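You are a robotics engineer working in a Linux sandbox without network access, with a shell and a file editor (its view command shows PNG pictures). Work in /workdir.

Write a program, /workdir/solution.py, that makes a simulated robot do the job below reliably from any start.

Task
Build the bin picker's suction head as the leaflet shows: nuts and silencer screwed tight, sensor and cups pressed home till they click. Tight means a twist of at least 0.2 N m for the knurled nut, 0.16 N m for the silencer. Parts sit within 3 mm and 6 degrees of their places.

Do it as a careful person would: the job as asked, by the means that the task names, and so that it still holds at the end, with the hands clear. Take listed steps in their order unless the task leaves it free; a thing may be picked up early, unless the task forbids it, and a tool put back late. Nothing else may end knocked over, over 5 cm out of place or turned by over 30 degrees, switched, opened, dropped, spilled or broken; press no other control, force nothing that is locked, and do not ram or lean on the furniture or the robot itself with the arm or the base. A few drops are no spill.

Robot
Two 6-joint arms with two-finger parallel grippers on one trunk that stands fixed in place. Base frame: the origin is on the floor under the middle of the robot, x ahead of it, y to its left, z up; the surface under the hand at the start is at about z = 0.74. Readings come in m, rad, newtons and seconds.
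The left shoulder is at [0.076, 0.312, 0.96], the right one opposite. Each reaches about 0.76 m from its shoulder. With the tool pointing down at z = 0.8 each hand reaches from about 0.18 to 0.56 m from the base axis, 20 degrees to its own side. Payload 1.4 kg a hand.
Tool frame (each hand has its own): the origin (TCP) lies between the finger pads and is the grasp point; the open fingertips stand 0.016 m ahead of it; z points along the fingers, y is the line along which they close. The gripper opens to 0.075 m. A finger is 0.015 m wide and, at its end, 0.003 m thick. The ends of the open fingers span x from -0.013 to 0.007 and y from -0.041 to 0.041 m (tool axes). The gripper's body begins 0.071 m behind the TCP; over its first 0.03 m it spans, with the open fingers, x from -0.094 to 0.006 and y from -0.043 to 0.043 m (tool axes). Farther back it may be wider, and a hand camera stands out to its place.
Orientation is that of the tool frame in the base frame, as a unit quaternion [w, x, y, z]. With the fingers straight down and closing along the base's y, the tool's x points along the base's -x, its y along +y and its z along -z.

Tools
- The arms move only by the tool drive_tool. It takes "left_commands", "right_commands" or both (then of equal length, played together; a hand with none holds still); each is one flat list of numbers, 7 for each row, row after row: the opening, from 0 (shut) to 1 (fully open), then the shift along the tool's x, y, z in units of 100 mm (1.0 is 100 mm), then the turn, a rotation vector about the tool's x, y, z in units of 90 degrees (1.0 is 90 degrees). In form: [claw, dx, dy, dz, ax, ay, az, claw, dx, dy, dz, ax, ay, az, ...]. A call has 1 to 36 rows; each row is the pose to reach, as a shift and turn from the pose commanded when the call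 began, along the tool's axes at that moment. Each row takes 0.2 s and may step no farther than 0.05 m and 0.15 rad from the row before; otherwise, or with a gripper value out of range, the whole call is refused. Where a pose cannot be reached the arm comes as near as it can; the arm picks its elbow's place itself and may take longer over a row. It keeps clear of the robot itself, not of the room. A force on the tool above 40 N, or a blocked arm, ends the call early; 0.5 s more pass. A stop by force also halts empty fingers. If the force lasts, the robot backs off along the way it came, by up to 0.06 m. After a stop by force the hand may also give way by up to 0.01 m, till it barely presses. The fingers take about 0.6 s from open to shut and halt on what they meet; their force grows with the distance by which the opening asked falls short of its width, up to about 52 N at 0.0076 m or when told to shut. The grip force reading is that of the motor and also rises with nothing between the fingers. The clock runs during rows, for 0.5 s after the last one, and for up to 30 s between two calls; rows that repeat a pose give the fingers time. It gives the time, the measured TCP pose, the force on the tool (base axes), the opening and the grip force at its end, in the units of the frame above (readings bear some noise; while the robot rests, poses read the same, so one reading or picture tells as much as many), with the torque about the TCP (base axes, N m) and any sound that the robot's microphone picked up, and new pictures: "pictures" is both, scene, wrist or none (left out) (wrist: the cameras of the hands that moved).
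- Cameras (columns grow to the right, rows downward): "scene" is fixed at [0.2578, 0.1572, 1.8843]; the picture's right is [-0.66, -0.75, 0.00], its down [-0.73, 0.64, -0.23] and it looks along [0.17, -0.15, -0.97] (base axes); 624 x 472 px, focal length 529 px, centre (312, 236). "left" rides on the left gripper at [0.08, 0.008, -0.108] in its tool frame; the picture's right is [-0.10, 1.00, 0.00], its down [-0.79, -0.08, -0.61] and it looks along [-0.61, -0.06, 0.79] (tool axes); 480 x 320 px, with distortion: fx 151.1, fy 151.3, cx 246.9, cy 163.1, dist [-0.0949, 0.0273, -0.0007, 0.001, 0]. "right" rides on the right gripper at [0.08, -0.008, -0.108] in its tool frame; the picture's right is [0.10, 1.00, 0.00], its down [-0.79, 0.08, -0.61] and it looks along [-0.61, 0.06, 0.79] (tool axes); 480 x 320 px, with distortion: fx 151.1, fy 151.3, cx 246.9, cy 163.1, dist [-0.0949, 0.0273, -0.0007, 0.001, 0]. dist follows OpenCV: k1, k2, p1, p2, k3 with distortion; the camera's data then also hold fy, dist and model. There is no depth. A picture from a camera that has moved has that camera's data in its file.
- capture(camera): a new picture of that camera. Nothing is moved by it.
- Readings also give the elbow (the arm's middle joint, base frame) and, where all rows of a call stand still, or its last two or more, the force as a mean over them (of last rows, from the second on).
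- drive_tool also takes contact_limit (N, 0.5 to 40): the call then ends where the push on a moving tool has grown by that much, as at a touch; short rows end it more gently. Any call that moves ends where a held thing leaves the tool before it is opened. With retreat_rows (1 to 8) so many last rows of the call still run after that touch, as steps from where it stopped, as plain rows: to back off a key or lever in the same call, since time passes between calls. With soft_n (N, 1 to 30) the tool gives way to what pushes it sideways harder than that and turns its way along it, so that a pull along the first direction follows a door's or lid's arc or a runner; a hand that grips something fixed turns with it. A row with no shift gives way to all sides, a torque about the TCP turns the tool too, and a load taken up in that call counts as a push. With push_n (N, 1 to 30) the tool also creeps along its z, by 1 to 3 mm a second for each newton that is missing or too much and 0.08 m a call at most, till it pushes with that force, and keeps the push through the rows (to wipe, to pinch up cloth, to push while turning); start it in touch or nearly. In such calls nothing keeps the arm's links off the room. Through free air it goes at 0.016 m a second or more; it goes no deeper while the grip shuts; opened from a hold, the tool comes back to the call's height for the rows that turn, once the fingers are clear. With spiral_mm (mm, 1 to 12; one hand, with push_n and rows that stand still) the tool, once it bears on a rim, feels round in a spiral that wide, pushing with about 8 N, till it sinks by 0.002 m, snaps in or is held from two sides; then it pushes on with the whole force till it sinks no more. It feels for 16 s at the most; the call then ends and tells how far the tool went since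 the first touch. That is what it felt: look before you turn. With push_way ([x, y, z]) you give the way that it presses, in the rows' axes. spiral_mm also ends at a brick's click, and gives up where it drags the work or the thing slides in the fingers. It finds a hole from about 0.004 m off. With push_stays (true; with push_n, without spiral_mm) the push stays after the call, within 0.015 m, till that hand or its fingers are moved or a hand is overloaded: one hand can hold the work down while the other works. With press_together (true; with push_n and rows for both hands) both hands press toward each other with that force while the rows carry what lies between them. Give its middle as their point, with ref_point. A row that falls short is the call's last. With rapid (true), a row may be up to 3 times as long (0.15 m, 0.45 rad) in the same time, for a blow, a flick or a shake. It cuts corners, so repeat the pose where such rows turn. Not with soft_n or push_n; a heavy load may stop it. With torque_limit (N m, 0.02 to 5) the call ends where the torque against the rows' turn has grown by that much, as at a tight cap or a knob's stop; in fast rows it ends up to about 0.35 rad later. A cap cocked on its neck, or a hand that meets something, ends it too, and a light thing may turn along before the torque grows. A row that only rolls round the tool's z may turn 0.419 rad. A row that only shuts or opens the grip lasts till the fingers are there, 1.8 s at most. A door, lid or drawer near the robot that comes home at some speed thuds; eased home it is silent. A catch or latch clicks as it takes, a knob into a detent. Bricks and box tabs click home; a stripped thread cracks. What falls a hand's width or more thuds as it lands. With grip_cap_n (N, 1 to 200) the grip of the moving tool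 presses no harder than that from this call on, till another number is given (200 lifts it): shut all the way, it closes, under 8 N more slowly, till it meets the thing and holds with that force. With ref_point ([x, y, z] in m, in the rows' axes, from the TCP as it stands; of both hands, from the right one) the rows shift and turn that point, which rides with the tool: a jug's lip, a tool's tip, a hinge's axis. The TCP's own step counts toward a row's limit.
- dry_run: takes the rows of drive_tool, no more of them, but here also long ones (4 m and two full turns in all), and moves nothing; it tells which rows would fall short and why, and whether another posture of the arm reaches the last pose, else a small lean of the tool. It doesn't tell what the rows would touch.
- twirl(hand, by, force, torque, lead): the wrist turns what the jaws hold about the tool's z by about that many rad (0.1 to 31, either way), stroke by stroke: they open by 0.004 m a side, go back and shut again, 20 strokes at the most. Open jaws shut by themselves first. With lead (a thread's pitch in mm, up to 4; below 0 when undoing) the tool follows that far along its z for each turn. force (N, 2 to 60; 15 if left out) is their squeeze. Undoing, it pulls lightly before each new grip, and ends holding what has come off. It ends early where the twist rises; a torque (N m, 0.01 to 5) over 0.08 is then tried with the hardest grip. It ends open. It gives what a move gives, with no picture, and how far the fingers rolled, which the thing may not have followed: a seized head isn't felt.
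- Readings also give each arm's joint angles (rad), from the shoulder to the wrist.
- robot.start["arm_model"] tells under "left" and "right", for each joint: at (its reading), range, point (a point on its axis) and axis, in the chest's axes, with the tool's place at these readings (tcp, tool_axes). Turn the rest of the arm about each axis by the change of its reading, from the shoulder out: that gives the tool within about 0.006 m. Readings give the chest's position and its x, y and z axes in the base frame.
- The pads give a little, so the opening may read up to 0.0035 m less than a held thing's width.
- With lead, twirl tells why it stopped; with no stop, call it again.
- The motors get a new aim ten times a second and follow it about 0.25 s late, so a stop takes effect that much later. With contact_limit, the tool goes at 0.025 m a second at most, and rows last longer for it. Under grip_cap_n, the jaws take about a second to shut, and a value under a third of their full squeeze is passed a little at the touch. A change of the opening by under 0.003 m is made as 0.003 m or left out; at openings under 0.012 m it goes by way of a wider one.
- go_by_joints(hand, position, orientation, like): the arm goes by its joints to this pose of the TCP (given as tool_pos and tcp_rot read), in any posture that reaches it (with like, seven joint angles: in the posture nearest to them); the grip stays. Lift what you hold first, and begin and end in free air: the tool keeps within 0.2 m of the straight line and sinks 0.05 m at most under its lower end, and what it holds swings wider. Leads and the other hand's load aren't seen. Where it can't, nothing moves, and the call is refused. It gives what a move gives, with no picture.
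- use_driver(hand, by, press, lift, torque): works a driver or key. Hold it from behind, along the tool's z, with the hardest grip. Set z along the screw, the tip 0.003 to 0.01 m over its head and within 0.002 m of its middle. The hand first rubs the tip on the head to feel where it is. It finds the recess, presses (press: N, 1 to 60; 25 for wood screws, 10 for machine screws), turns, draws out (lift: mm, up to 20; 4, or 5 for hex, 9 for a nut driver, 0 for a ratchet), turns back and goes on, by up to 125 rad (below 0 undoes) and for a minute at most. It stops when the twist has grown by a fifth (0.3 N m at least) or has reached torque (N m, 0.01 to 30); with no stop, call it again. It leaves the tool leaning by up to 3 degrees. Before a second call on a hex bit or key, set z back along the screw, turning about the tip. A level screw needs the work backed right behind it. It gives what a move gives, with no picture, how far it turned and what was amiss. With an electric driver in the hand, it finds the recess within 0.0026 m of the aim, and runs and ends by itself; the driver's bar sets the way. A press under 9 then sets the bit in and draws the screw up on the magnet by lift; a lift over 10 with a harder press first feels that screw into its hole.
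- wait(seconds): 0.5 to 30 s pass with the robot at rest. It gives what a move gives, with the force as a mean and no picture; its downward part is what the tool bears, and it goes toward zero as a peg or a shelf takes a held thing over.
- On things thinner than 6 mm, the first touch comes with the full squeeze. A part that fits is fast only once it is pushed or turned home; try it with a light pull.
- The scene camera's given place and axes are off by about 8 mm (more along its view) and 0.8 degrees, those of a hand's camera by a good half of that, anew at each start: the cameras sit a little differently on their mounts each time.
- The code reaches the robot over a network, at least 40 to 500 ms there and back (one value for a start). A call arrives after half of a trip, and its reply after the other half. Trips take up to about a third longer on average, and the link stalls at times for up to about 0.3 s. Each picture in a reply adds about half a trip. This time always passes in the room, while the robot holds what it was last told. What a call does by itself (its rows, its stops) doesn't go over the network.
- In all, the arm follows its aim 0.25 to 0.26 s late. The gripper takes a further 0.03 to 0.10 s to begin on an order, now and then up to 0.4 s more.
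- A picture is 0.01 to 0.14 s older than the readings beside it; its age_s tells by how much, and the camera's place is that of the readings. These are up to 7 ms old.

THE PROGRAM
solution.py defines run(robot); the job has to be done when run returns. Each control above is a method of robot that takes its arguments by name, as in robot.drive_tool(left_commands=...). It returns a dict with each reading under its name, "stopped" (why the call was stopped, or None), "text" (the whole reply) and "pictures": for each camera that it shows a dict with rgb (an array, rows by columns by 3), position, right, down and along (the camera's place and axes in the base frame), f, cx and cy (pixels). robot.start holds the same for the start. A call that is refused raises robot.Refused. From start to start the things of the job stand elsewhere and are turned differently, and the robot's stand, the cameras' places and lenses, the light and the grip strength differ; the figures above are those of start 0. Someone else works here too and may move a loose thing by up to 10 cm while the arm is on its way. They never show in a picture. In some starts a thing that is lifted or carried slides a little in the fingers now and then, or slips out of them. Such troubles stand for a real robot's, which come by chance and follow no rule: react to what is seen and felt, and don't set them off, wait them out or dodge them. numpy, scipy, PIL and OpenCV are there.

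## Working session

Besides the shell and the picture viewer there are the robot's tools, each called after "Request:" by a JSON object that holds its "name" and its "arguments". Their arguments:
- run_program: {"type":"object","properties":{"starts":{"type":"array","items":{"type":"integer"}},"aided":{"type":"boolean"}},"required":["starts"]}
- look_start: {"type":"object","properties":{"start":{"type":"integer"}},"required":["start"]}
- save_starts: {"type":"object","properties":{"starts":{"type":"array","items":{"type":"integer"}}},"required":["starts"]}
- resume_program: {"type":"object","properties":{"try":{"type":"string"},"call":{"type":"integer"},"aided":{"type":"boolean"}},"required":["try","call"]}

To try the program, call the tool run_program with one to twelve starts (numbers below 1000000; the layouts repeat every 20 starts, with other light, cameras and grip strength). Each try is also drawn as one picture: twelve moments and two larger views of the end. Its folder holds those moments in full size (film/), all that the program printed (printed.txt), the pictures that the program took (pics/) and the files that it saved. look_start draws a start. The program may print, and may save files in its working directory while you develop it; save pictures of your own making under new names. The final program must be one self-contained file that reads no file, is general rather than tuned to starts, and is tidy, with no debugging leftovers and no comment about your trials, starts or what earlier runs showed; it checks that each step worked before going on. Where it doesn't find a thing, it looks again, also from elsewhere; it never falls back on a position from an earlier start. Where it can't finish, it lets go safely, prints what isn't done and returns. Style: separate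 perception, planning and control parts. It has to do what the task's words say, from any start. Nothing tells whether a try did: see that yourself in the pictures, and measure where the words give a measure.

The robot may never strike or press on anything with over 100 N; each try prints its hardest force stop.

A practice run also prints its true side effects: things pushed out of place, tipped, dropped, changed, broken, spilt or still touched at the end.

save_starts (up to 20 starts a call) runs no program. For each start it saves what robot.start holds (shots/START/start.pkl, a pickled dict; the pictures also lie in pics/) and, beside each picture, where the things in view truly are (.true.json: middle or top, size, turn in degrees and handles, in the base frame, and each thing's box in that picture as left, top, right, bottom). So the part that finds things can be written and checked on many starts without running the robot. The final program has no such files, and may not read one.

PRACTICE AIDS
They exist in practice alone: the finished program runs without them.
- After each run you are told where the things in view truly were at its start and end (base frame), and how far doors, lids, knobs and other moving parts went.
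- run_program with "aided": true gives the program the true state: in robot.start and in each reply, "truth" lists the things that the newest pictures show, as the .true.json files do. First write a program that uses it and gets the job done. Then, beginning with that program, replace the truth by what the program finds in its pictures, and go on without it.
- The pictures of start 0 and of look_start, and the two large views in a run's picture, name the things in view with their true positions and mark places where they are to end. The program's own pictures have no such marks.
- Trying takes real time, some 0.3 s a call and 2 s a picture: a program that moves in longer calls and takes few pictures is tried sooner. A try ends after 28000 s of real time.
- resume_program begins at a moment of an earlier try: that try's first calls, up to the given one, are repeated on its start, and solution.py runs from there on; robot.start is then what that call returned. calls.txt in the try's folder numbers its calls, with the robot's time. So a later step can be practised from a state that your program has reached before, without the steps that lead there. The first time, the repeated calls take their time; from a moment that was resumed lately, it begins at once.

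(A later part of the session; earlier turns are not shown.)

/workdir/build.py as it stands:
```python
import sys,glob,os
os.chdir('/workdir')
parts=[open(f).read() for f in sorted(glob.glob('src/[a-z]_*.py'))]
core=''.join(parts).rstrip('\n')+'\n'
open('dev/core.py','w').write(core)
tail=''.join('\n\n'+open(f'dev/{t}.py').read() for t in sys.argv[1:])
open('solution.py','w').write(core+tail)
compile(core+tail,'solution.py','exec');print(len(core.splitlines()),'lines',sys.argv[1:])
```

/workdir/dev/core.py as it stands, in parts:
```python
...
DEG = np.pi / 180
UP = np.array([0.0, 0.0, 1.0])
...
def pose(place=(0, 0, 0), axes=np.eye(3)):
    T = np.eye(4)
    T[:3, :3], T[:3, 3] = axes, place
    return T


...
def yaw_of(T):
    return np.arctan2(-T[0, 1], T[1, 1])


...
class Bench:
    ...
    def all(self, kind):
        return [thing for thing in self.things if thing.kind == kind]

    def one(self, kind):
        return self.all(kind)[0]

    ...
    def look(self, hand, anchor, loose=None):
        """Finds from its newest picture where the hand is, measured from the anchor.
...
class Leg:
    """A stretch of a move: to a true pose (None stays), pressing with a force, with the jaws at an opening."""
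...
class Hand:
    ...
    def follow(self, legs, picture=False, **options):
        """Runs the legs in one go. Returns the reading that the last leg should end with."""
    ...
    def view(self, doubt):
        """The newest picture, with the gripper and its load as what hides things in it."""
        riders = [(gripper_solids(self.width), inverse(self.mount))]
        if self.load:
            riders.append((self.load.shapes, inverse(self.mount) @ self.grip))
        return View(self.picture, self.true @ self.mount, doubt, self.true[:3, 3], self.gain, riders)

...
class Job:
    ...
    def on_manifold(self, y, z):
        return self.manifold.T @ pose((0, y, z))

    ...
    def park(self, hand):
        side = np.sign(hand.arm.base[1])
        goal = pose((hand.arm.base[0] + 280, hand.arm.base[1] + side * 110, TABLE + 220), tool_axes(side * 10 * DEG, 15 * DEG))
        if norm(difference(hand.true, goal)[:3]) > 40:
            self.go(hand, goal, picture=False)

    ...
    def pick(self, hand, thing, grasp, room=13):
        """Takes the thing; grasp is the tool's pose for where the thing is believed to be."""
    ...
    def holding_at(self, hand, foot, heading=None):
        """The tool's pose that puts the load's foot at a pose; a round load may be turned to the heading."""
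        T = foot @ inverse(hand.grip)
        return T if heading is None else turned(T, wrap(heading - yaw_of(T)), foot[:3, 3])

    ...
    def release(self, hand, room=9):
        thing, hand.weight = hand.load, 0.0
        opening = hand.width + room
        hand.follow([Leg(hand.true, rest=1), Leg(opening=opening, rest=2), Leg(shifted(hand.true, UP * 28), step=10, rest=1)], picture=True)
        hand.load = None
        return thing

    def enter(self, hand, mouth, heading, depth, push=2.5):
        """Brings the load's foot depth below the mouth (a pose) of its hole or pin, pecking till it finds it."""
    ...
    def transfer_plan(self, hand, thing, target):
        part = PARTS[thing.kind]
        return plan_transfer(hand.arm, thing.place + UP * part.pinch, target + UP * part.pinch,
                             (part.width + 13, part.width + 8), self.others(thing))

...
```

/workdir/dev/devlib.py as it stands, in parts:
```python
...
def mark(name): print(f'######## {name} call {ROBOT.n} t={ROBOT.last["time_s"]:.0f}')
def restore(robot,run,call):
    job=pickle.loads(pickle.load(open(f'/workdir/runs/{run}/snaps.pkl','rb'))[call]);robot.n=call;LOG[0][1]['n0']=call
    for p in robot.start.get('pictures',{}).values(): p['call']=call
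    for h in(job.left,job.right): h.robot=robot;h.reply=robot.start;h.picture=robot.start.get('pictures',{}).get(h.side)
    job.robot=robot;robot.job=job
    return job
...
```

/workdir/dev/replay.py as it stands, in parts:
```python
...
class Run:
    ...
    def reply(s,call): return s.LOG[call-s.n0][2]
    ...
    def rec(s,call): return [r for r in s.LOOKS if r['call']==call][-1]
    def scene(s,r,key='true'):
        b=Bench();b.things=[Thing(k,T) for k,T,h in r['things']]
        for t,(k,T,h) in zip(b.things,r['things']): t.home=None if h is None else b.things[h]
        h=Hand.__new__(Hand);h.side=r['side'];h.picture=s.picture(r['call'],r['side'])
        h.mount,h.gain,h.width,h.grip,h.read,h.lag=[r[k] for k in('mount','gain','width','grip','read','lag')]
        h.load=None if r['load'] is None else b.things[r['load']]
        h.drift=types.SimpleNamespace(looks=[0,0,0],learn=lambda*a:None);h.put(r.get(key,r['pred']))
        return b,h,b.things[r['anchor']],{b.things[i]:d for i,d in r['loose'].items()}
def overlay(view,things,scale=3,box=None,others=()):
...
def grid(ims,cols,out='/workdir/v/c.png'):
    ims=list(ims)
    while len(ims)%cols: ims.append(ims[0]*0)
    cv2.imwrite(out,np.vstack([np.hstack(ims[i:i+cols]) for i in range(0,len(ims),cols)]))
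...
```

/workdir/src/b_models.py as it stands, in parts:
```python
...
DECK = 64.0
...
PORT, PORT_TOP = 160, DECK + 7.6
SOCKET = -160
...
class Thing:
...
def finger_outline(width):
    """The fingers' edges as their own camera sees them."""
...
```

```bash
cd /workdir; cut -c1-200 runs/013_start10/printed.txt | grep -v 'screw_down w=.*Mz=-\?0.0' | sed -e 's/sur=\[[^]]*\]//' | head -40
```

```text
[141] l exp w=39.1 F=[0.1 0.4 -1.3] Mz=0.06 off=[0.8 -0.7 2.8] [-0.2 -0.3 0.0]
[142] l go w=39.1 F=[2.0 0.3 0.7] Mz=0.02 off=[1.3 -0.5 -0.9] [0.1 -0.2 0.0]
4.397070739216552 39.0 [75.9 -24.1]
[143] r go q=0.73  nut:0.76 w=40.6 F=[1.4 3.4 1.3] Mz=-0.13 off=[-2.1 3.3 -6.7] [-0.4 -0.9 0.4] TRUE=[410  49 748] 0/-75 e-t=[-0.5 -2.1 -0.5]
[144] r settle q=0.92  nut:0.71 w=40.6 F=[-0.9 0.4 0.3] Mz=-0.02 off=[0.4 -1.5 -1.2] [-0.2 0.2 -0.3] TRUE=[410  49 748] 0/-75 e-t=[-1.0 -2.9 -0.5]
[145] r pick q=0.85  nut:0.54 w=26.6 F=[-0.5 -0.2 0.7] Mz=-0.03 TRUE=[411  48 748] 0/-75 e-t=[-0.4 -2.6 -0.5]
[146] r go q=0.97   w=26.6 F=[2.4 0.3 0.3] Mz=0.00 off=[-1.0 -0.2 5.5] [-0.5 -0.0 -0.9] TRUE=[564 -51 866] 1/-44 e-t=[0.9 -3.5 0.9]
      load q=0.63 moved=[0.1 0.5 0.2] [1.1 -0.3 0.0] foot=[565.0 -54.1 859.6] rv=[0.4 -0.6 45.3] e-t=[1.0 -3.1 1.1]
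[147] r settle q=0.98   w=26.6 F=[-4.0 -2.1 -0.3] Mz=-0.02 off=[-2.2 -0.4 -3.2] [0.2 0.3 0.1] TRUE=[563 -52 843] 1/-43 e-t=[0.5 -2.6 1.3]
      load q=0.52 moved=[0.0 0.3 -0.1] [0.4 -0.1 -0.0] foot=[563.6 -54.3 836.7] rv=[0.6 -0.0 46.3] e-t=[0.6 -2.4 1.2]
[148] r settle q=0.95   w=26.6 F=[-2.5 -1.1 -1.2] Mz=-0.01 off=[-1.4 0.4 -0.1] [-0.2 0.1 0.1] TRUE=[564 -51 847] 1/-43 e-t=[0.4 -2.9 0.3]
      load q=0.52 moved=[0.0 0.2 -0.2] [-0.5 0.1 -0.0] foot=[564.4 -53.7 839.6] rv=[-0.6 0.5 46.3] e-t=[0.4 -2.6 0.1]
[149] r enter q=0.98   w=26.6 F=[-2.8 -0.6 3.8] Mz=-0.01 off=[-1.3 1.9 2.9] [0.1 -0.2 0.2] TRUE=[564 -50 842] 1/-43 e-t=[0.5 -2.3 0.4]
[150] r enter w=26.6 F=[-4.7 -2.3 -0.6] Mz=-0.01 off=[-0.2 0.9 0.6] [-0.0 -0.0 0.2]
[151] r settle q=0.98   w=26.6 F=[-1.4 0.6 -0.4] Mz=-0.01 off=[-1.4 0.2 -3.0] [0.0 0.3 0.1] TRUE=[564 -51 844] 1/-43 e-t=[0.3 -3.0 0.5]
      load q=0.57 moved=[0.0 0.3 0.0] [0.2 -0.1 0.0] foot=[564.3 -53.7 837.0] rv=[0.3 0.1 46.3] e-t=[0.4 -2.7 0.5]
[152] r settle q=1.00   w=26.6 F=[-1.0 -0.2 -1.4] Mz=0.00 off=[-2.1 -0.7 -3.8] [-0.0 0.6 -0.0] TRUE=[563 -53 843] 1/-43 e-t=[0.5 -1.9 0.7]
      load q=0.57 moved=[0.1 0.4 -0.0] [0.5 -0.1 -0.0] foot=[563.5 -54.5 836.2] rv=[0.6 0.3 46.2] e-t=[0.6 -1.6 0.7]
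[153] r enter q=0.96   w=26.6 F=[3.2 0.6 4.2] Mz=-0.01 off=[0.8 0.4 2.8] [0.0 -0.2 0.0] TRUE=[566 -52 842] 2/-43 e-t=[0.7 -1.8 0.3]
[154] r enter w=26.6 F=[6.0 2.6 -0.4] Mz=-0.01 off=[-0.8 0.1 0.5] [0.1 -0.0 0.1]
[155] r settle q=0.96   w=26.6 F=[-1.7 -0.1 -0.5] Mz=0.04 off=[-1.1 0.9 -2.4] [-0.3 0.3 -0.1] TRUE=[565 -51 845] 2/-43 e-t=[0.5 -1.9 0.1]
      load q=0.54 moved=[0.1 0.2 -0.2] [-0.4 0.1 -0.0] foot=[565.6 -52.8 837.4] rv=[-0.5 0.7 46.1] e-t=[0.6 -1.7 -0.1]
[156] r settle q=0.95   w=26.6 F=[1.5 0.9 -0.9] Mz=0.02 off=[-1.0 1.1 -0.5] [0.0 -0.2 0.4] TRUE=[565 -51 847] 2/-42 e-t=[0.6 -1.6 0.0]
      load q=0.52 moved=[0.0 0.1 -0.2] [-0.7 0.2 -0.0] foot=[565.7 -52.5 839.3] rv=[-0.6 0.3 46.6] e-t=[0.7 -1.4 -0.2]
[157] r enter q=0.96   w=26.6 F=[1.2 0.6 3.8] Mz=0.01 off=[-1.0 -0.2 2.5] [0.2 0.0 0.0] TRUE=[565 -52 842] 1/-43 e-t=[0.7 -1.8 0.0]
[158] r enter w=26.6 F=[13.3 3.4 -0.1] Mz=-0.04 off=[-0.3 0.6 -0.4] [0.2 0.3 0.1]
[159] r settle q=1.00   w=26.6 F=[2.5 -0.1 0.0] Mz=0.01 off=[-0.2 0.2 -1.0] [0.1 0.3 -0.0] TRUE=[564 -53 846] 1/-43 e-t=[0.7 -1.5 0.5]
      load q=0.57 moved=[0.0 0.1 -0.0] [-0.5 0.1 0.0] foot=[564.7 -54.4 839.0] rv=[-0.2 0.6 46.2] e-t=[0.8 -1.3 0.5]
[160] r enter q=0.94   w=26.6 F=[-6.3 -1.8 2.8] Mz=0.00 off=[-0.1 0.7 2.4] [0.3 -0.0 -0.0] TRUE=[564 -53 842] 1/-43 e-t=[0.8 -0.9 -0.1]
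[161] r enter w=26.6 F=[-11.9 -3.6 -2.2] Mz=0.02 off=[-1.0 -0.1 -1.2] [0.1 0.5 0.2]
[162] r settle q=0.98   w=26.6 F=[10.3 2.2 0.8] Mz=0.05 off=[-0.6 0.3 -0.7] [0.0 -0.3 -0.1] TRUE=[564 -52 847] 1/-43 e-t=[1.3 -0.9 -0.2]
      load q=0.59 moved=[-0.0 0.0 -0.1] [-0.9 0.2 -0.0] foot=[565.3 -52.9 839.2] rv=[-0.9 0.3 46.1] e-t=[1.3 -0.8 -0.3]
[163] r enter q=0.98   w=26.6 F=[2.3 0.9 3.8] Mz=-0.03 off=[-0.6 1.4 2.4] [-0.1 -0.2 -0.0] TRUE=[564 -51 842] 1/-43 e-t=[1.3 -0.8 -0.1]
[164] r enter w=26.6 F=[-1.2 -0.6 -1.3] Mz=0.00 off=[0.2 0.3 0.3] [-0.2 0.1 0.1]
[165] r settle q=0.98   w=26.6 F=[-0.4 0.4 1.0] Mz=-0.02 off=[-0.2 1.7 2.2] [0.1 -0.2 0.0] TRUE=[565 -53 850] 1/-43 e-t=[0.7 -0.5 -0.3]
      load q=0.61 moved=[-0.1 -0.1 0.1] [-0.1 0.1 0.0] foot=[565.6 -53.5 842.4] rv=[-0.0 -0.1 46.3] e-t=[0.6 -0.5 -0.1]
[166] r settle q=0.98   w=26.6 F=[-1.3 -0.4 -0.3] Mz=-0.05 off=[-0.1 0.9 2.2] [0.1 -0.1 0.0] TRUE=[565 -53 850] 1/-43 e-t=[0.8 -1.3 -0.3]
      load q=0.61 moved=[-0.1 0.0 -0.0] [-0.2 0.2 0.0] foot=[565.7 -54.3 842.2] rv=[-0.1 0.1 46.3] e-t=[0.7 -1.3 -0.3]
[167] r enter q=0.96   w=26.6 F=[-1.6 -0.1 1.8] Mz=-0.08 off=[0.6 -0.0 -0.2] [-0.0 -0.2 -0.0] TRUE=[566 -54 839] 0/-43 e-t=[0.5 -1.2 0.3]
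[168] r enter q=0.96   w=26.6 F=[1.6 1.1 2.4] Mz=-0.06 off=[0.6 -0.1 0.3] [-0.0 -0.3 -0.0] TRUE=[566 -54 839] 0/-43 e-t=[0.4 -1.3 0.3]
```

```bash
cd /workdir/dev; grep -n 'silencer on' -B8 -A6 ../runs/013_start10/printed.txt | cut -c1-190 | sed -e 's/sur=\[[^]]*\]//'; grep -B7 '# nuts' ../runs/013_start10/printed.txt | cut -c1-170;  cat > t7.py <<'EOF'
from replay import *
r=Run('013_start10');ims=[]
for c in(144,145,147,166,217,249):
    c=min((x['call'] for x in r.LOOKS),key=lambda k:abs(k-c))
    b,h,a,l=r.scene(r.rec(c));v=h.view((0,)*6);v.riders=[]
    ims.append(overlay(v,b.things+[Thing('f',h.true,finger_outline(h.width))],8,(195,125,275,205)))
grid(ims,3)
EOF
python3 t7.py
```

```text
95-[220] l go q=0.69   w=31.0 F=[2.4 -0.6 0.6] Mz=-0.02 off=[-0.3 -1.1 1.3] [-0.3 -0.2 -0.1] TRUE=[566 209 867] 1/20 e-t=[-0.5 -0.4 0.3]
96-      load q=0.47 moved=[-0.3 -0.0 0.5] [-0.7 0.9 0.0] foot=[565.3 208.5 849.8] rv=[0.0 1.4 109.8] e-t=[-0.5 -0.2 0.8]
97-[221] l settle q=0.70   w=31.0 F=[2.8 -0.9 0.1] Mz=0.03 off=[0.4 1.2 0.3] [-0.3 -0.2 -0.0] TRUE=[566 211 851] 2/20 e-t=[0.2 -0.1 1.3]
98-      load q=0.49 moved=[-0.5 -0.3 0.6] [-0.2 0.3 0.0] foot=[565.8 210.5 834.9] rv=[-0.3 0.5 109.9] e-t=[-0.2 -0.3 1.9]
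99-[222] l enter q=0.97   w=31.0 F=[-7.5 2.5 0.2] Mz=0.03 off=[-4.8 -0.3 -7.8] [-0.2 1.4 0.0] TRUE=[561 210 834] 2/20 e-t=[-0.4 -0.5 2.1]
100-[222] l enter q=0.97   w=31.0 F=[-7.5 2.5 0.2] Mz=0.03 off=[-4.8 -0.2 -7.8] [-0.2 1.4 -0.0] TRUE=[561 210 834] 2/20 e-t=[-0.4 -0.5 2.1]
101-[223] l exp q=1.00   w=31.0 F=[3.4 -0.8 5.2] Mz=0.02 off=[-4.5 0.1 6.1] [-0.1 0.9 -0.0] TRUE=[562 210 830] 1/20 e-t=[-1.0 -0.2 2.0]
102-      load q=0.34 moved=[0.0 0.0 0.0] [0.0 0.0 0.0] foot=[560.7 209.8 814.0] rv=[0.8 0.7 109.9] e-t=[-1.0 -0.2 2.0]
103:######## silencer on call 223 t=807
104-[224] l screw_down q=0.68   w=31.0 F=[-6.4 0.0 0.6] Mz=0.07 off=[-0.2 1.8 -3.1] [0.2 0.4 0.2] TRUE=[566 210 828] 0/-78 e-t=[0.5 0.3 0.8]
105-[225] l screw_down q=1.00  silencer:0.43 w=43.0 F=[-9.2 2.5 -0.5] Mz=-0.01 off=[0.5 0.7 0.3] [-0.1 -0.0 -0.1] TRUE=[566 210 828] 0/-78 e-t=[-0.2 -0.2 2.0]
106-[226] l screw_down w=31.0 F=[-8.2 0.2 0.4] Mz=0.04 off=[1.0 -0.7 -2.5] [-0.2 -0.1 0.2]
107-[227] l screw_down w=43.0 F=[-8.9 2.7 -0.8] Mz=-0.03 off=[0.6 -0.0 0.2] [0.1 -0.1 -0.1]
108-[228] l screw_down w=30.7 F=[-6.3 -0.5 1.0] Mz=0.07 off=[0.9 -0.2 -1.5] [-0.1 -0.4 0.5]
109-[229] l screw_down w=42.8 F=[-5.0 1.8 -0.5] Mz=0.01 off=[0.9 0.3 1.0] [-0.1 -0.3 -0.1]
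[210] r screw_down q=0.96 sur=[-0.1 -0.0 -0.3] nut:0.34 w=38.7 F=[-7.8 -2.1 -0.0] Mz=-0.01 off=[-0.6 1.0 0.1] [0.3 0.6 0.3] TRUE=[566 -54 832] 0/22 e-t=[-0.2 -0.2 -0.4]
[211] r screw_down w=26.0 F=[-3.7 -4.2 -0.2] Mz=0.25 off=[-0.1 1.5 1.2] [-0.4 0.2 1.9]
[212] r screw_down q=0.90 sur=[1.8 0.1 1.3] nut:0.47 w=25.8 F=[-3.5 -0.8 0.3] Mz=-0.06 off=[2.1 1.3 2.0] [-0.1 0.2 0.5] TRUE=[566 -54 832] 0/-64 e-t=[-0.2 -0.2 -0.1]
[213] r screw_down w=25.6 F=[8.2 1.7 -0.1] Mz=0.24 off=[0.9 2.1 1.8] [0.2 -0.8 1.9]
[214] r screw_down w=25.5 F=[5.0 0.1 0.8] Mz=0.36 off=[0.9 1.6 1.6] [-0.1 -0.9 2.0]
[215] r screw_down q=0.78 sur=[1.1 0.2 1.1] nut:0.57 w=38.5 F=[0.4 0.2 -0.8] Mz=-0.06 off=[1.8 0.8 3.3] [-0.2 0.0 0.2] TRUE=[566 -54 832] 0/-67 e-t=[-0.2 -0.2 0.2]
[216] r go w=38.5 F=[-0.7 -0.3 -0.4] Mz=-0.01 off=[1.1 0.5 0.1] [0.2 0.3 0.2]
######## nuts call 216 t=785
```

View /workdir/v/c.png

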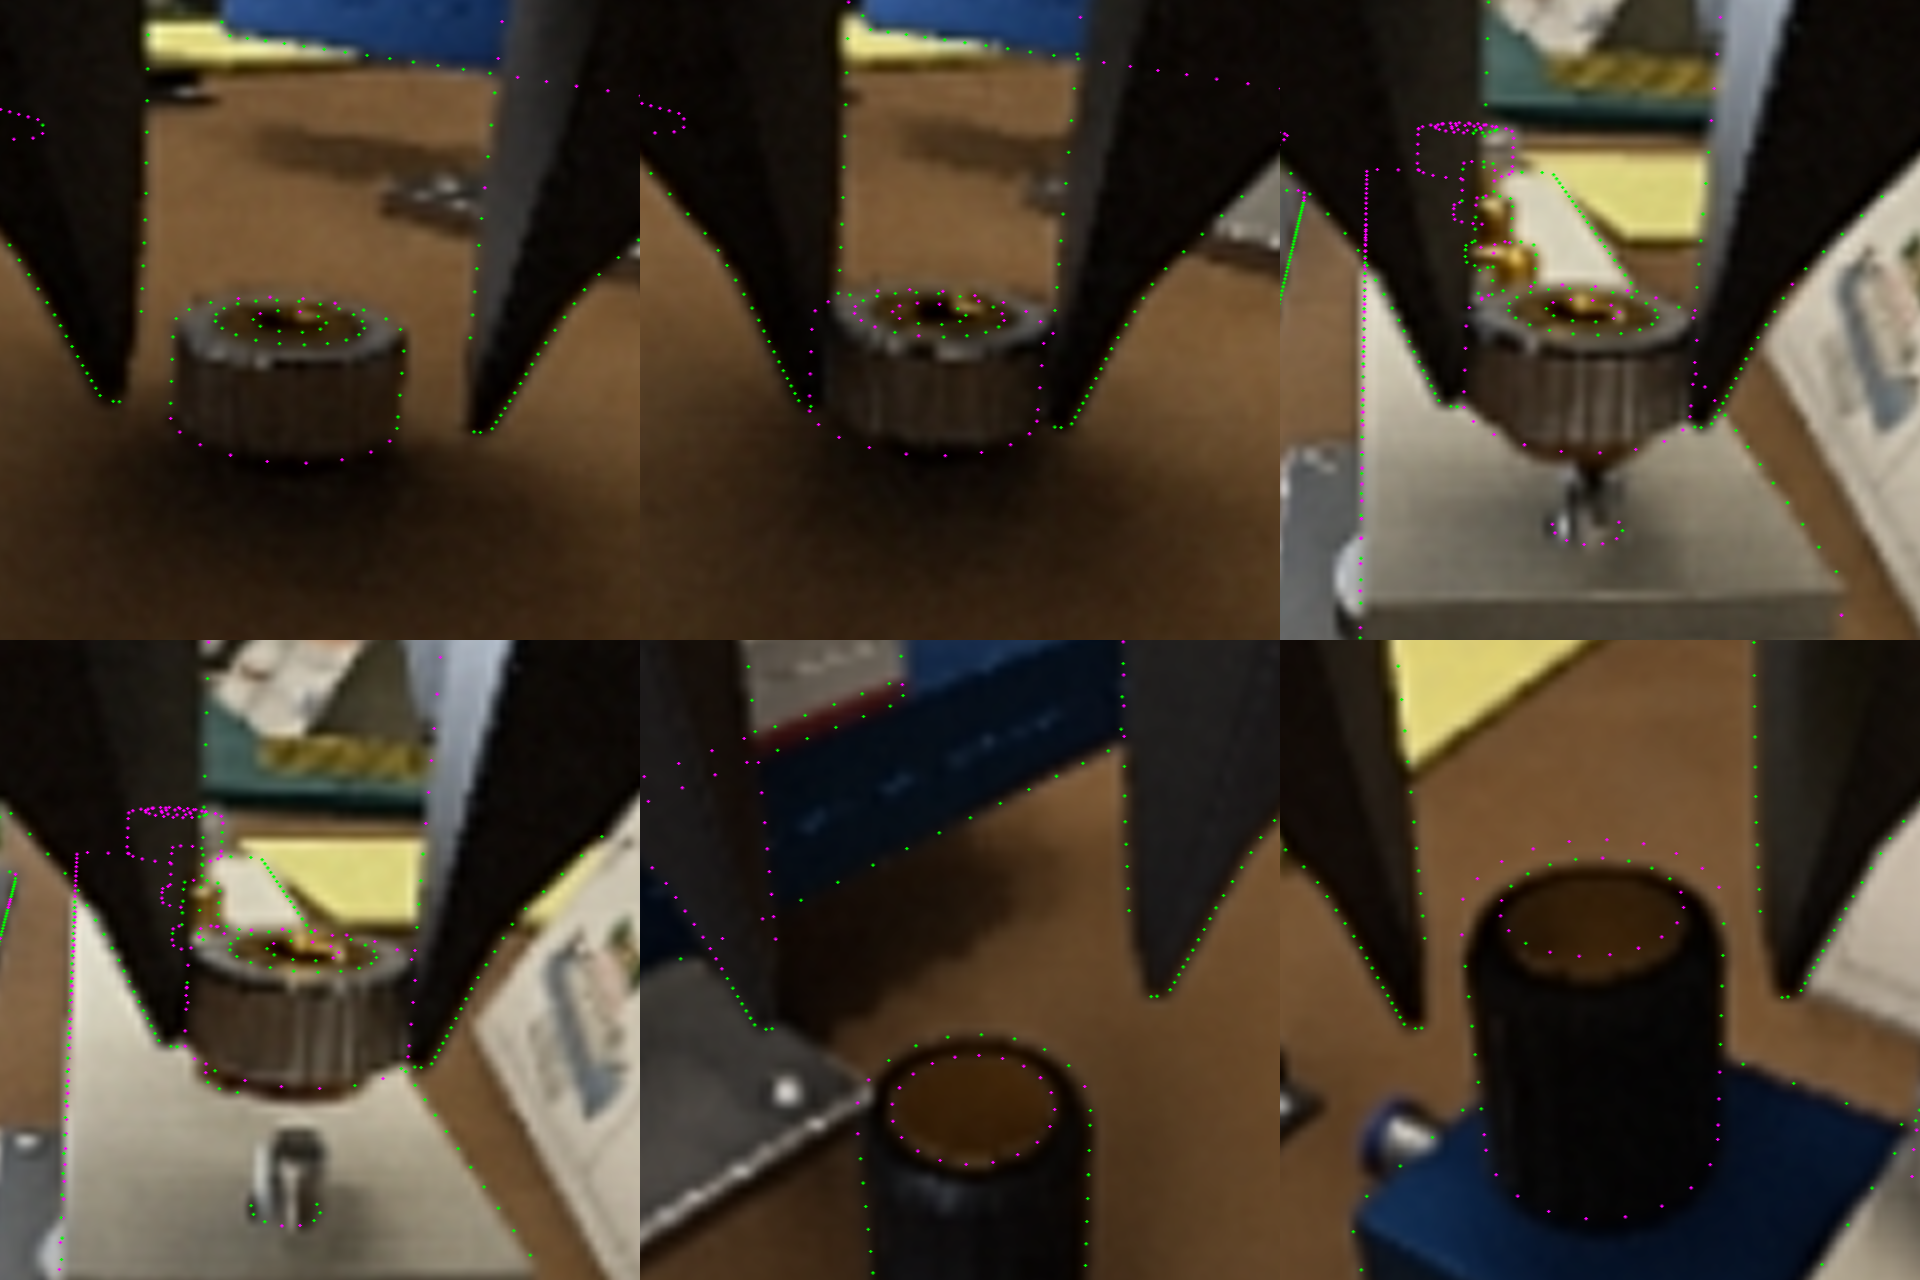

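```bash
cd /workdir && cat > dev/x12.py <<'EOF'
def press_test(job,hand,mouth,heading,forces):
    for f in forces:
        T=job.holding_at(hand,pose(np.r_[mouth[:2,3],hand.load.place[2]-1]),heading)
        hand.follow([Leg(T,-UP*f,step=8,rest=2)],True);print('   force',f);job.bench.look(hand,job.manifold)
        if 'click' in hand.reply['text']: print(hand.reply.keys());break
def exp(robot):
    job=restore(robot,'013_start10',255);b=job.bench;L,R=job.left,job.right
    b.one('silencer').T=job.on_manifold(PORT,DECK)
    for n in b.all('nut'): n.T=job.on_manifold(104*np.sign(n.place[1]-50),DECK+20)
    job.park(L)
    s=b.one('sensor');mouth=job.on_manifold(SOCKET,DECK)
    c,grasp,place=job.transfer_plan(R,s,mouth[:3,3]-UP*12);print(c,np.degrees(np.arccos(-grasp[2,2])),yaw_of(place)/DEG)
    job.pick(R,s,grasp);job.enter(R,mouth,yaw_of(place),4);mark('sensor in')
    press_test(job,R,mouth,yaw_of(place),(5,8,11,14,17,20,24,28))
    R.follow([Leg(R.true,step=15,rest=1)]);job.release(R);s.home=job.manifold;s.T=pose(np.r_[mouth[:2,3],s.place[2]]);b.look(R,job.manifold,{s:(0,0,3,0,0,0)});job.park(R);mark('sensor')
    for kind,ys in(('small cup',(20,-20)),('large cup',(60,-60))):
      for s,y in zip(sorted(b.all(kind),key=lambda t:t.place[1]),ys[::-1]):
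        mouth=job.on_manifold(y,DECK+34)
        c,grasp,place=job.transfer_plan(L,s,mouth[:3,3]-UP*10);print(c,np.degrees(np.arccos(-grasp[2,2])),yaw_of(place)/DEG)
        job.pick(L,s,grasp);mark('cup up');job.enter(L,mouth,yaw_of(place),2.5);mark('cup on')
        press_test(job,L,mouth,yaw_of(place),(5,8,11,14,17,20,24))
        L.follow([Leg(L.true,step=15,rest=1)]);job.release(L);s.home=job.manifold;s.T=pose(np.r_[mouth[:2,3],s.place[2]]);b.look(L,job.manifold,{s:(0,0,3,0,0,0)});mark(kind)
EOF
python3 build.py devlib x12
```

```text
1031 lines ['devlib', 'x12']
```

Request:
{"name": "resume_program", "arguments": {"try": "013_start10", "call": 255, "aided": true}}

```text
start 10: the program ran to its end; ended at 986 s after 15 calls; force stops 0; side effects: sh sensor is still touched; picture: runs/014_start10/film.png
truly, at the start (base frame, m): filter cartridge middle [0.476, -0.18, 0.757], turned -90.0 degrees; filter cartridge middle [0.476, -0.264, 0.757], turned -90.0 degrees; filter cartridge middle [0.476, -0.306, 0.757], turned -90.0 degrees; filter cartridge middle [0.476, -0.39, 0.757], turned -90.0 degrees; ejector nozzle middle [0.476, -0.222, 0.764], turned -90.0 degrees; gasket middle [0.581, -0.305, 0.756], turned -90.0 degrees; cup plate middle [0.581, 0.405, 0.769], turned -90.0 degrees; knurled nut middle [0.41, 0.049, 0.748], turned -75.0 degrees; knurled nut middle [0.492, 0.157, 0.748], turned -123.0 degrees; silencer middle [0.478, -0.027, 0.758], turned -58.0 degrees; proximity sensor middle [0.476, -0.348, 0.766], turned -90.0 degrees; large suction cup middle [0.476, 0.478, 0.763], turned -90.0 degrees; small suction cup middle [0.476, 0.416, 0.763], turned -90.0 degrees; small suction cup middle [0.476, 0.292, 0.763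], turned -90.0 degrees; large suction cup middle [0.476, 0.354, 0.763], turned -90.0 degrees
truly, at the end (base frame, m): gasket middle [0.566, 0.049, 0.806], turned -90.0 degrees; cup plate middle [0.565, 0.05, 0.823], turned -90.0 degrees; knurled nut middle [0.566, -0.054, 0.832], turned -67.0 degrees; knurled nut middle [0.566, 0.154, 0.832], turned -112.0 degrees; silencer middle [0.566, 0.21, 0.822], turned 12.0 degrees; proximity sensor middle [0.566, -0.11, 0.81], turned -62.0 degrees; large suction cup middle [0.476, 0.478, 0.763], turned -90.0 degrees; small suction cup middle [0.476, 0.416, 0.763], turned -90.0 degrees; small suction cup middle [0.476, 0.292, 0.763], turned -90.0 degrees; large suction cup middle [0.476, 0.354, 0.763], turned -90.0 degrees; leaflet middle [0.762, 0.02, 0.873], turned -97.0 degrees; pencil middle [0.801, -0.41, 0.744], turned -70.0 degrees
7] [-0.1 0.3 -0.0] TRUE=[ 565 -111  815] 0/-63 e-t=[0.8 0.6 0.3]
[262] r enter q=0.65 sur=[0.0 0.0 -0.0]  w=16.6 F=[-0.1 -0.6 0.1] Mz=0.00 off=[0.2 -0.1 -8.7] [-0.1 0.2 0.0] TRUE=[ 565 -111  815] 0/-63 e-t=[0.9 0.6 0.3]
######## sensor in call 262 t=972
   force 5
[263] r press_test q=0.79 sur=[1.0 0.0 -0.0]  w=16.6 F=[5.3 2.0 4.6] Mz=0.00 off=[0.2 -0.0 -3.4] [0.2 -0.0 0.1] TRUE=[ 565 -110  811] 1/-63 e-t=[1.0 -0.1 -0.1]
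   force 8
[264] r press_test q=0.87 sur=[0.4 -0.2 0.9]  w=16.6 F=[-1.2 -0.8 8.4] Mz=-0.02 off=[0.1 -0.0 0.9] [0.2 -0.3 0.1] TRUE=[ 565 -110  811] 1/-63 e-t=[1.0 -0.1 -0.2]
   force 11
[265] r press_test q=0.84 sur=[0.4 -0.0 0.3]  w=16.6 F=[-3.7 -1.1 11.3] Mz=0.00 off=[0.4 0.0 0.9] [0.2 -0.2 0.1] TRUE=[ 566 -110  811] 1/-63 e-t=[0.3 -0.1 -0.3]
   force 14
[266] r press_test q=0.78 sur=[0.9 -0.1 0.6]  w=16.6 F=[-2.3 -1.0 15.0] Mz=0.00 off=[0.8 0.2 1.0] [0.1 -0.0 0.1] TRUE=[ 566 -110  811] 0/-63 e-t=[0.6 0.0 -0.3]
      TEXT ['heard: snap']
   force 17
[267] r press_test q=0.75 sur=[0.9 -0.5 0.7]  w=16.6 F=[-2.3 -1.3 18.1] Mz=0.04 off=[0.7 -0.1 -0.1] [0.3 -0.4 -0.0] TRUE=[ 566 -110  810] 0/-63 e-t=[0.7 -0.1 -0.4]
   force 20
[268] r press_test q=0.77 sur=[0.6 0.5 0.9]  w=16.6 F=[-1.7 -0.5 22.9] Mz=-0.07 off=[0.8 0.0 0.9] [0.2 -0.1 0.0] TRUE=[ 566 -110  810] 0/-62 e-t=[0.7 -0.1 -0.5]
   force 24
[269] r press_test q=0.71 sur=[3.1 1.1 4.8]  w=16.6 F=[-1.6 -1.0 26.2] Mz=0.00 off=[0.8 0.1 0.9] [0.1 -0.1 -0.0] TRUE=[ 566 -110  810] 0/-62 e-t=[0.6 -0.0 -0.5]
      TEXT ['stops so far: 1', 'stopped in row 5 (right hand): the arm was blocked; the commanded pose is now the measured one']
Traceback (most recent call last):
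  File "solution.py", line 1142, in run
    try: exp(robot)
         ~~~^^^^^^^
  File "solution.py", line 1168, in exp
    press_test(job,R,mouth,yaw_of(place),(5,8,11,14,17,20,24,28))
    ~~~~~~~~~~^^^^^^^^^^^^^^^^^^^^^^^^^^^^^^^^^^^^^^^^^^^^^^^^^^^
  File "solution.py", line 1158, in press_test
    hand.follow([Leg(T,-UP*f,step=8,rest=2)],True);print('   force',f);job.bench.look(hand,job.manifold)
    ~~~~~~~~~~~^^^^^^^^^^^^^^^^^^^^^^^^^^^^^^^^^^^
  File "solution.py", line 1097, in follow
    try: return _follow(self,legs,picture,**o)
                ~~~~~~~^^^^^^^^^^^^^^^^^^^^^^^
  File "solution.py", line 829, in follow
    raise Trouble(f"the {self.side} arm was stopped: {reply['stopped']}")
core.Trouble: the right arm was stopped: stopped in row 5 (right hand): the arm was blocked; the commanded pose is now the measured one
```

```bash
cd /workdir; cut -c1-200 runs/014_start10/printed.txt | sed -e 's/sur=\[[^]]*\]//' | head -50
```

```text
[256] l go w=42.8 F=[1.0 -0.2 0.1] Mz=0.04 off=[0.2 0.7 -0.4] [0.0 -0.2 0.2]
0.7018385351885766 24.000000000000004 20.575912855045015
[257] r go q=0.78   w=30.4 F=[0.2 -0.4 0.7] Mz=0.05 off=[0.1 -1.0 -0.6] [0.5 -1.2 -0.0]
[258] r settle q=0.98   w=30.4 F=[-0.3 0.2 1.4] Mz=-0.05 off=[0.1 0.2 -1.5] [0.2 0.1 -0.1]
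[259] r pick q=0.97   w=16.6 F=[-1.8 -0.5 1.4] Mz=0.01
[260] r go q=0.73   w=16.6 F=[3.5 1.6 0.5] Mz=-0.03 off=[4.1 2.5 1.9] [0.6 -0.5 0.0] TRUE=[ 570 -108  848] 1/-63 e-t=[0.2 0.5 -0.0]
      load q=0.46 moved=[0.0 0.0 -0.1] [0.0 -0.1 -0.0] foot=[570.4 -107.2 825.9] rv=[0.5 -0.8 27.3] e-t=[0.2 0.5 -0.1]
[261] r settle q=0.77   w=16.6 F=[2.3 0.5 -0.2] Mz=0.00 off=[0.4 0.1 -2.0] [0.2 0.0 0.2] TRUE=[ 565 -110  830] 0/-63 e-t=[1.2 -0.0 0.0]
      load q=0.50 moved=[-0.1 0.0 -0.1] [-0.0 0.0 0.0] foot=[566.0 -110.0 808.0] rv=[0.2 -0.0 27.4] e-t=[1.1 -0.0 -0.0]
[262] r enter q=0.64   w=16.6 F=[-0.1 -0.6 0.1] Mz=0.00 off=[0.2 -0.2 -8.7] [-0.1 0.3 -0.0] TRUE=[ 565 -111  815] 0/-63 e-t=[0.8 0.6 0.3]
[262] r enter q=0.65   w=16.6 F=[-0.1 -0.6 0.1] Mz=0.00 off=[0.2 -0.1 -8.7] [-0.1 0.2 0.0] TRUE=[ 565 -111  815] 0/-63 e-t=[0.9 0.6 0.3]
######## sensor in call 262 t=972
   force 5
[263] r press_test q=0.79   w=16.6 F=[5.3 2.0 4.6] Mz=0.00 off=[0.2 -0.0 -3.4] [0.2 -0.0 0.1] TRUE=[ 565 -110  811] 1/-63 e-t=[1.0 -0.1 -0.1]
   force 8
[264] r press_test q=0.87   w=16.6 F=[-1.2 -0.8 8.4] Mz=-0.02 off=[0.1 -0.0 0.9] [0.2 -0.3 0.1] TRUE=[ 565 -110  811] 1/-63 e-t=[1.0 -0.1 -0.2]
   force 11
[265] r press_test q=0.84   w=16.6 F=[-3.7 -1.1 11.3] Mz=0.00 off=[0.4 0.0 0.9] [0.2 -0.2 0.1] TRUE=[ 566 -110  811] 1/-63 e-t=[0.3 -0.1 -0.3]
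   force 14
[266] r press_test q=0.78   w=16.6 F=[-2.3 -1.0 15.0] Mz=0.00 off=[0.8 0.2 1.0] [0.1 -0.0 0.1] TRUE=[ 566 -110  811] 0/-63 e-t=[0.6 0.0 -0.3]
      TEXT ['heard: snap']
   force 17
[267] r press_test q=0.75   w=16.6 F=[-2.3 -1.3 18.1] Mz=0.04 off=[0.7 -0.1 -0.1] [0.3 -0.4 -0.0] TRUE=[ 566 -110  810] 0/-63 e-t=[0.7 -0.1 -0.4]
   force 20
[268] r press_test q=0.77   w=16.6 F=[-1.7 -0.5 22.9] Mz=-0.07 off=[0.8 0.0 0.9] [0.2 -0.1 0.0] TRUE=[ 566 -110  810] 0/-62 e-t=[0.7 -0.1 -0.5]
   force 24
[269] r press_test q=0.71   w=16.6 F=[-1.6 -1.0 26.2] Mz=0.00 off=[0.8 0.1 0.9] [0.1 -0.1 -0.0] TRUE=[ 566 -110  810] 0/-62 e-t=[0.6 -0.0 -0.5]
      TEXT ['stops so far: 1', 'stopped in row 5 (right hand): the arm was blocked; the commanded pose is now the measured one']
Traceback (most recent call last):
  File "solution.py", line 1142, in run
    try: exp(robot)
         ~~~^^^^^^^
  File "solution.py", line 1168, in exp
    press_test(job,R,mouth,yaw_of(place),(5,8,11,14,17,20,24,28))
    ~~~~~~~~~~^^^^^^^^^^^^^^^^^^^^^^^^^^^^^^^^^^^^^^^^^^^^^^^^^^^
  File "solution.py", line 1158, in press_test
    hand.follow([Leg(T,-UP*f,step=8,rest=2)],True);print('   force',f);job.bench.look(hand,job.manifold)
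    ~~~~~~~~~~~^^^^^^^^^^^^^^^^^^^^^^^^^^^^^^^^^^^
  File "solution.py", line 1097, in follow
    try: return _follow(self,legs,picture,**o)
                ~~~~~~~^^^^^^^^^^^^^^^^^^^^^^^
  File "solution.py", line 829, in follow
    raise Trouble(f"the {self.side} arm was stopped: {reply['stopped']}")
core.Trouble: the right arm was stopped: stopped in row 5 (right hand): the arm was blocked; the commanded pose is now the measured one
```

```bash
cd /workdir/dev && python3 -c "
from replay import *
r=Run('014_start10');x=r.reply(267);print({k:v for k,v in x.items() if k not in('truth','pictures','text')});print(x['text'])
" | cut -c1-900; cd ..; python3 - <<'EOF'
s=open('dev/x12.py').read()
a=s.index("    job=restore");b=s.index("    R.follow([Leg(R.true,step=15")
s=s[:a]+"    job=restore(robot,'014_start10',267);b=job.bench;L,R=job.left,job.right;s=b.one('sensor');mouth=job.on_manifold(SOCKET,DECK)\n"+s[b:]
s=s.replace("if 'click' in hand.reply['text']: print(hand.reply.keys());break","if 'heard' in hand.reply['text']: break")
open('dev/x12.py','w').write(s)
EOF
python3 build.py devlib x12
```

```text
{'stopped': None, 'time_s': 980.4, 'left_tool_pos': [0.3405, 0.4096, 0.9593], 'left_tcp_rot': [0.141, -0.089, 0.986, 0.011], 'left_wrist_force': [0.0, -0.5, -0.2], 'left_mean force': [0.05, 0.08, -0.07], 'left_moment': [0.01, 0.02, 0.03], 'left_width': 0.0428, 'left_finger_force': 0.0, 'left_joint angles': [-0.377, 0.021, 0.0, 1.876, 0.967, 1.513, -0.19], 'left_elbow': [0.0841, 0.3089, 1.2239], 'right_tool_pos': [0.5602, -0.1107, 0.8315], 'right_tcp_rot': [0.182, -0.147, 0.972, 0.026], 'right_wrist_force': [-1.9, -0.8, 17.3], 'right_mean force': [-2.29, -1.27, 18.09], 'right_moment': [0.06, -0.09, 0.04], 'right_width': 0.0166, 'right_finger_force': 60.1, 'right_joint angles':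 [0.365, 0.983, 0.0, 0.969, 0.822, 1.597, 0.059], 'right_elbow': [0.284, -0.215, 1.1069], "right joints allow a turn about the tool's z of": [1.92, -2.094], 'chest position': [-0.0001, -0.0, 0.9599], 'chest axes': [[
time_s: 980.4
left_tool_pos: [0.3405, 0.4096, 0.9593]
left_tcp_rot: [0.141, -0.089, 0.986, 0.011]
left_wrist_force: [0.0, -0.5, -0.2]
left_mean force: [0.05, 0.08, -0.07]
left_moment: [0.01, 0.02, 0.03]
left_width: 0.0428
left_finger_force: 0.0
left_joint angles: [-0.377, 0.021, 0.0, 1.876, 0.967, 1.513, -0.19]
left_elbow: [0.0841, 0.3089, 1.2239]
right_tool_pos: [0.5602, -0.1107, 0.8315]
right_tcp_rot: [0.182, -0.147, 0.972, 0.026]
right_wrist_force: [-1.9, -0.8, 17.3]
right_mean force: [-2.29, -1.27, 18.09]
right_moment: [0.06, -0.09, 0.04]
right_width: 0.0166
right_finger_force: 60.1
right_joint angles: [0.365, 0.983, 0.0, 0.969, 0.822, 1.597, 0.059]
right_elbow: [0.284, -0.215, 1.1069]
right joints allow a turn about the tool's z of: [1.92, -2.094]
chest position: [-0.0001, -0.0, 0.9599]
chest axes: [[1.0, 0.0, 0.0004], [0.0, 1.0, 0.0], [-0.0004, 0.0, 1.0]]
heard: snap
1031 lines ['devlib', 'x12']
```

Request:
{"name": "resume_program", "arguments": {"try": "014_start10", "call": 267, "aided": true}}

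```text
start 10: the program ran to its end; ended at 1147 s after 56 calls; force stops 0; side effects: none; picture: runs/015_start10/film.png
truly, at the start (base frame, m): filter cartridge middle [0.476, -0.18, 0.757], turned -90.0 degrees; filter cartridge middle [0.476, -0.264, 0.757], turned -90.0 degrees; filter cartridge middle [0.476, -0.306, 0.757], turned -90.0 degrees; filter cartridge middle [0.476, -0.39, 0.757], turned -90.0 degrees; ejector nozzle middle [0.476, -0.222, 0.764], turned -90.0 degrees; gasket middle [0.581, -0.305, 0.756], turned -90.0 degrees; cup plate middle [0.581, 0.405, 0.769], turned -90.0 degrees; knurled nut middle [0.41, 0.049, 0.748], turned -75.0 degrees; knurled nut middle [0.492, 0.157, 0.748], turned -123.0 degrees; silencer middle [0.478, -0.027, 0.758], turned -58.0 degrees; proximity sensor middle [0.476, -0.348, 0.766], turned -90.0 degrees; large suction cup middle [0.476, 0.478, 0.763], turned -90.0 degrees; small suction cup middle [0.476, 0.416, 0.763], turned -90.0 degrees; small suction cup middle [0.476, 0.292, 0.763], turned -90.0 degrees; large suction cup middle [0.476, 0.354, 0.763], turned -90.0 degrees
truly, at the end (base frame, m): gasket middle [0.566, 0.049, 0.806], turned -90.0 degrees; cup plate middle [0.565, 0.05, 0.823], turned -90.0 degrees; knurled nut middle [0.566, -0.054, 0.832], turned -67.0 degrees; knurled nut middle [0.566, 0.154, 0.832], turned -112.0 degrees; silencer middle [0.566, 0.21, 0.822], turned 12.0 degrees; proximity sensor middle [0.566, -0.11, 0.81], turned -62.0 degrees; large suction cup middle [0.565, 0.11, 0.845], turned -164.0 degrees; small suction cup middle [0.565, 0.07, 0.845], turned -160.0 degrees; small suction cup middle [0.565, 0.03, 0.845], turned -117.0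 degrees; large suction cup middle [0.565, -0.01, 0.845], turned -179.0 degrees; leaflet middle [0.762, 0.02, 0.873], turned -97.0 degrees
63261016927
[311] l go q=0.99 sur=[-0.5 -2.5 0.2]  w=49.3 F=[-0.5 0.5 0.6] Mz=-0.01 off=[-0.5 -3.4 0.2] [-0.3 0.3 0.0]
[312] l settle q=1.00 sur=[0.1 -1.2 -0.5]  w=49.3 F=[0.5 0.7 0.0] Mz=0.03 off=[0.0 -1.6 -0.8] [-0.4 0.1 -0.1]
[313] l pick q=1.00 sur=[0.1 0.8 -0.2]  w=34.3 F=[-0.2 -0.1 0.7] Mz=0.04
######## cup up call 313 t=1119
[314] l go q=0.62 sur=[0.7 0.3 -0.8]  w=34.7 F=[0.5 -0.3 1.1] Mz=0.00 off=[0.5 1.0 -2.6] [0.6 1.0 0.1] TRUE=[565 112 873] 2/-164 e-t=[0.9 -1.0 -0.7]
      load q=0.79 moved=[-0.4 0.4 -0.5] [0.7 0.5 -0.0] foot=[565.2 111.6 854.8] rv=[0.1 2.2 -73.6] e-t=[0.7 -0.8 -1.2]
[315] l settle q=0.70 sur=[0.2 0.3 -1.8]  w=34.7 F=[1.6 0.1 -1.1] Mz=0.02 off=[-1.1 0.0 -3.7] [0.1 0.8 -0.1] TRUE=[563 111 859] 0/-164 e-t=[1.4 -1.1 -1.7]
      load q=0.79 moved=[-0.2 0.2 -0.0] [0.5 0.3 -0.0] foot=[564.0 110.1 840.2] rv=[-0.2 1.3 -73.8] e-t=[1.4 -1.1 -1.8]
[316] l settle q=0.68 sur=[-0.1 0.4 0.1]  w=34.7 F=[2.4 -0.6 -0.7] Mz=-0.01 off=[-0.0 -0.1 0.9] [0.2 0.1 -0.1] TRUE=[564 110 863] 1/-164 e-t=[1.8 -0.3 -1.1]
      load q=0.86 moved=[-0.0 0.0 0.1] [0.3 0.2 -0.0] foot=[565.7 109.8 845.0] rv=[0.2 0.6 -73.8] e-t=[1.8 -0.3 -1.0]
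[317] l enter q=0.77 sur=[-0.2 -0.5 -0.2]  w=34.7 F=[-1.5 -1.1 -0.4] Mz=-0.02 off=[0.2 -0.4 -4.2] [0.2 0.1 -0.1] TRUE=[565 110 850] 1/-164 e-t=[0.9 -0.5 -1.2]
[317] l enter q=0.77 sur=[-0.1 -0.0 0.0]  w=34.7 F=[-1.5 -1.1 -0.4] Mz=-0.02 off=[0.1 -0.4 -4.2] [0.2 0.1 -0.1] TRUE=[565 110 850] 1/-164 e-t=[0.9 -0.5 -1.2]
######## cup on call 317 t=1131
   force 5
[318] l press_test q=0.73 sur=[0.4 0.2 0.5]  w=34.7 F=[0.1 -0.2 4.8] Mz=-0.01 off=[0.2 -0.3 -2.6] [-0.1 -0.1 -0.1] TRUE=[565 110 846] 2/-164 e-t=[1.0 -0.6 -0.8]
   force 8
[319] l press_test q=0.71 sur=[-0.3 0.4 1.7]  w=34.7 F=[-1.9 0.0 8.4] Mz=0.02 off=[0.1 0.1 1.1] [-0.1 -0.1 0.2] TRUE=[565 111 846] 1/-164 e-t=[0.9 -1.1 -0.7]
   force 11
[320] l press_test q=0.71 sur=[0.7 -0.5 0.8]  w=34.7 F=[-2.3 0.5 12.0] Mz=0.02 off=[0.5 -0.4 0.6] [-0.0 0.1 0.1] TRUE=[565 110 846] 1/-164 e-t=[1.3 -0.6 -1.1]
      TEXT ['heard: snap']
   force 14
[321] l press_test q=0.77 sur=[1.1 -0.8 1.0]  w=34.7 F=[-2.7 0.4 14.7] Mz=0.03 off=[1.0 -1.1 -0.2] [-0.2 -0.2 0.2] TRUE=[565 110 845] 0/-164 e-t=[1.9 -1.3 -1.3]
[322] l exp w=34.7 F=[-10.1 2.8 -1.4] Mz=-0.01 off=[1.6 -1.5 3.7] [-0.4 -0.5 -0.2]
[323] l release q=0.57 sur=[-0.7 0.4 -1.6] large cup:0.00 w=43.7 F=[0.1 0.0 -1.7] Mz=0.00 off=[0.9 0.1 0.9] [0.2 -0.3 0.0] TRUE=[565 110 845] 0/-164 e-t=[0.8 -0.2 33.0]
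######## large cup call 323 t=1147
```

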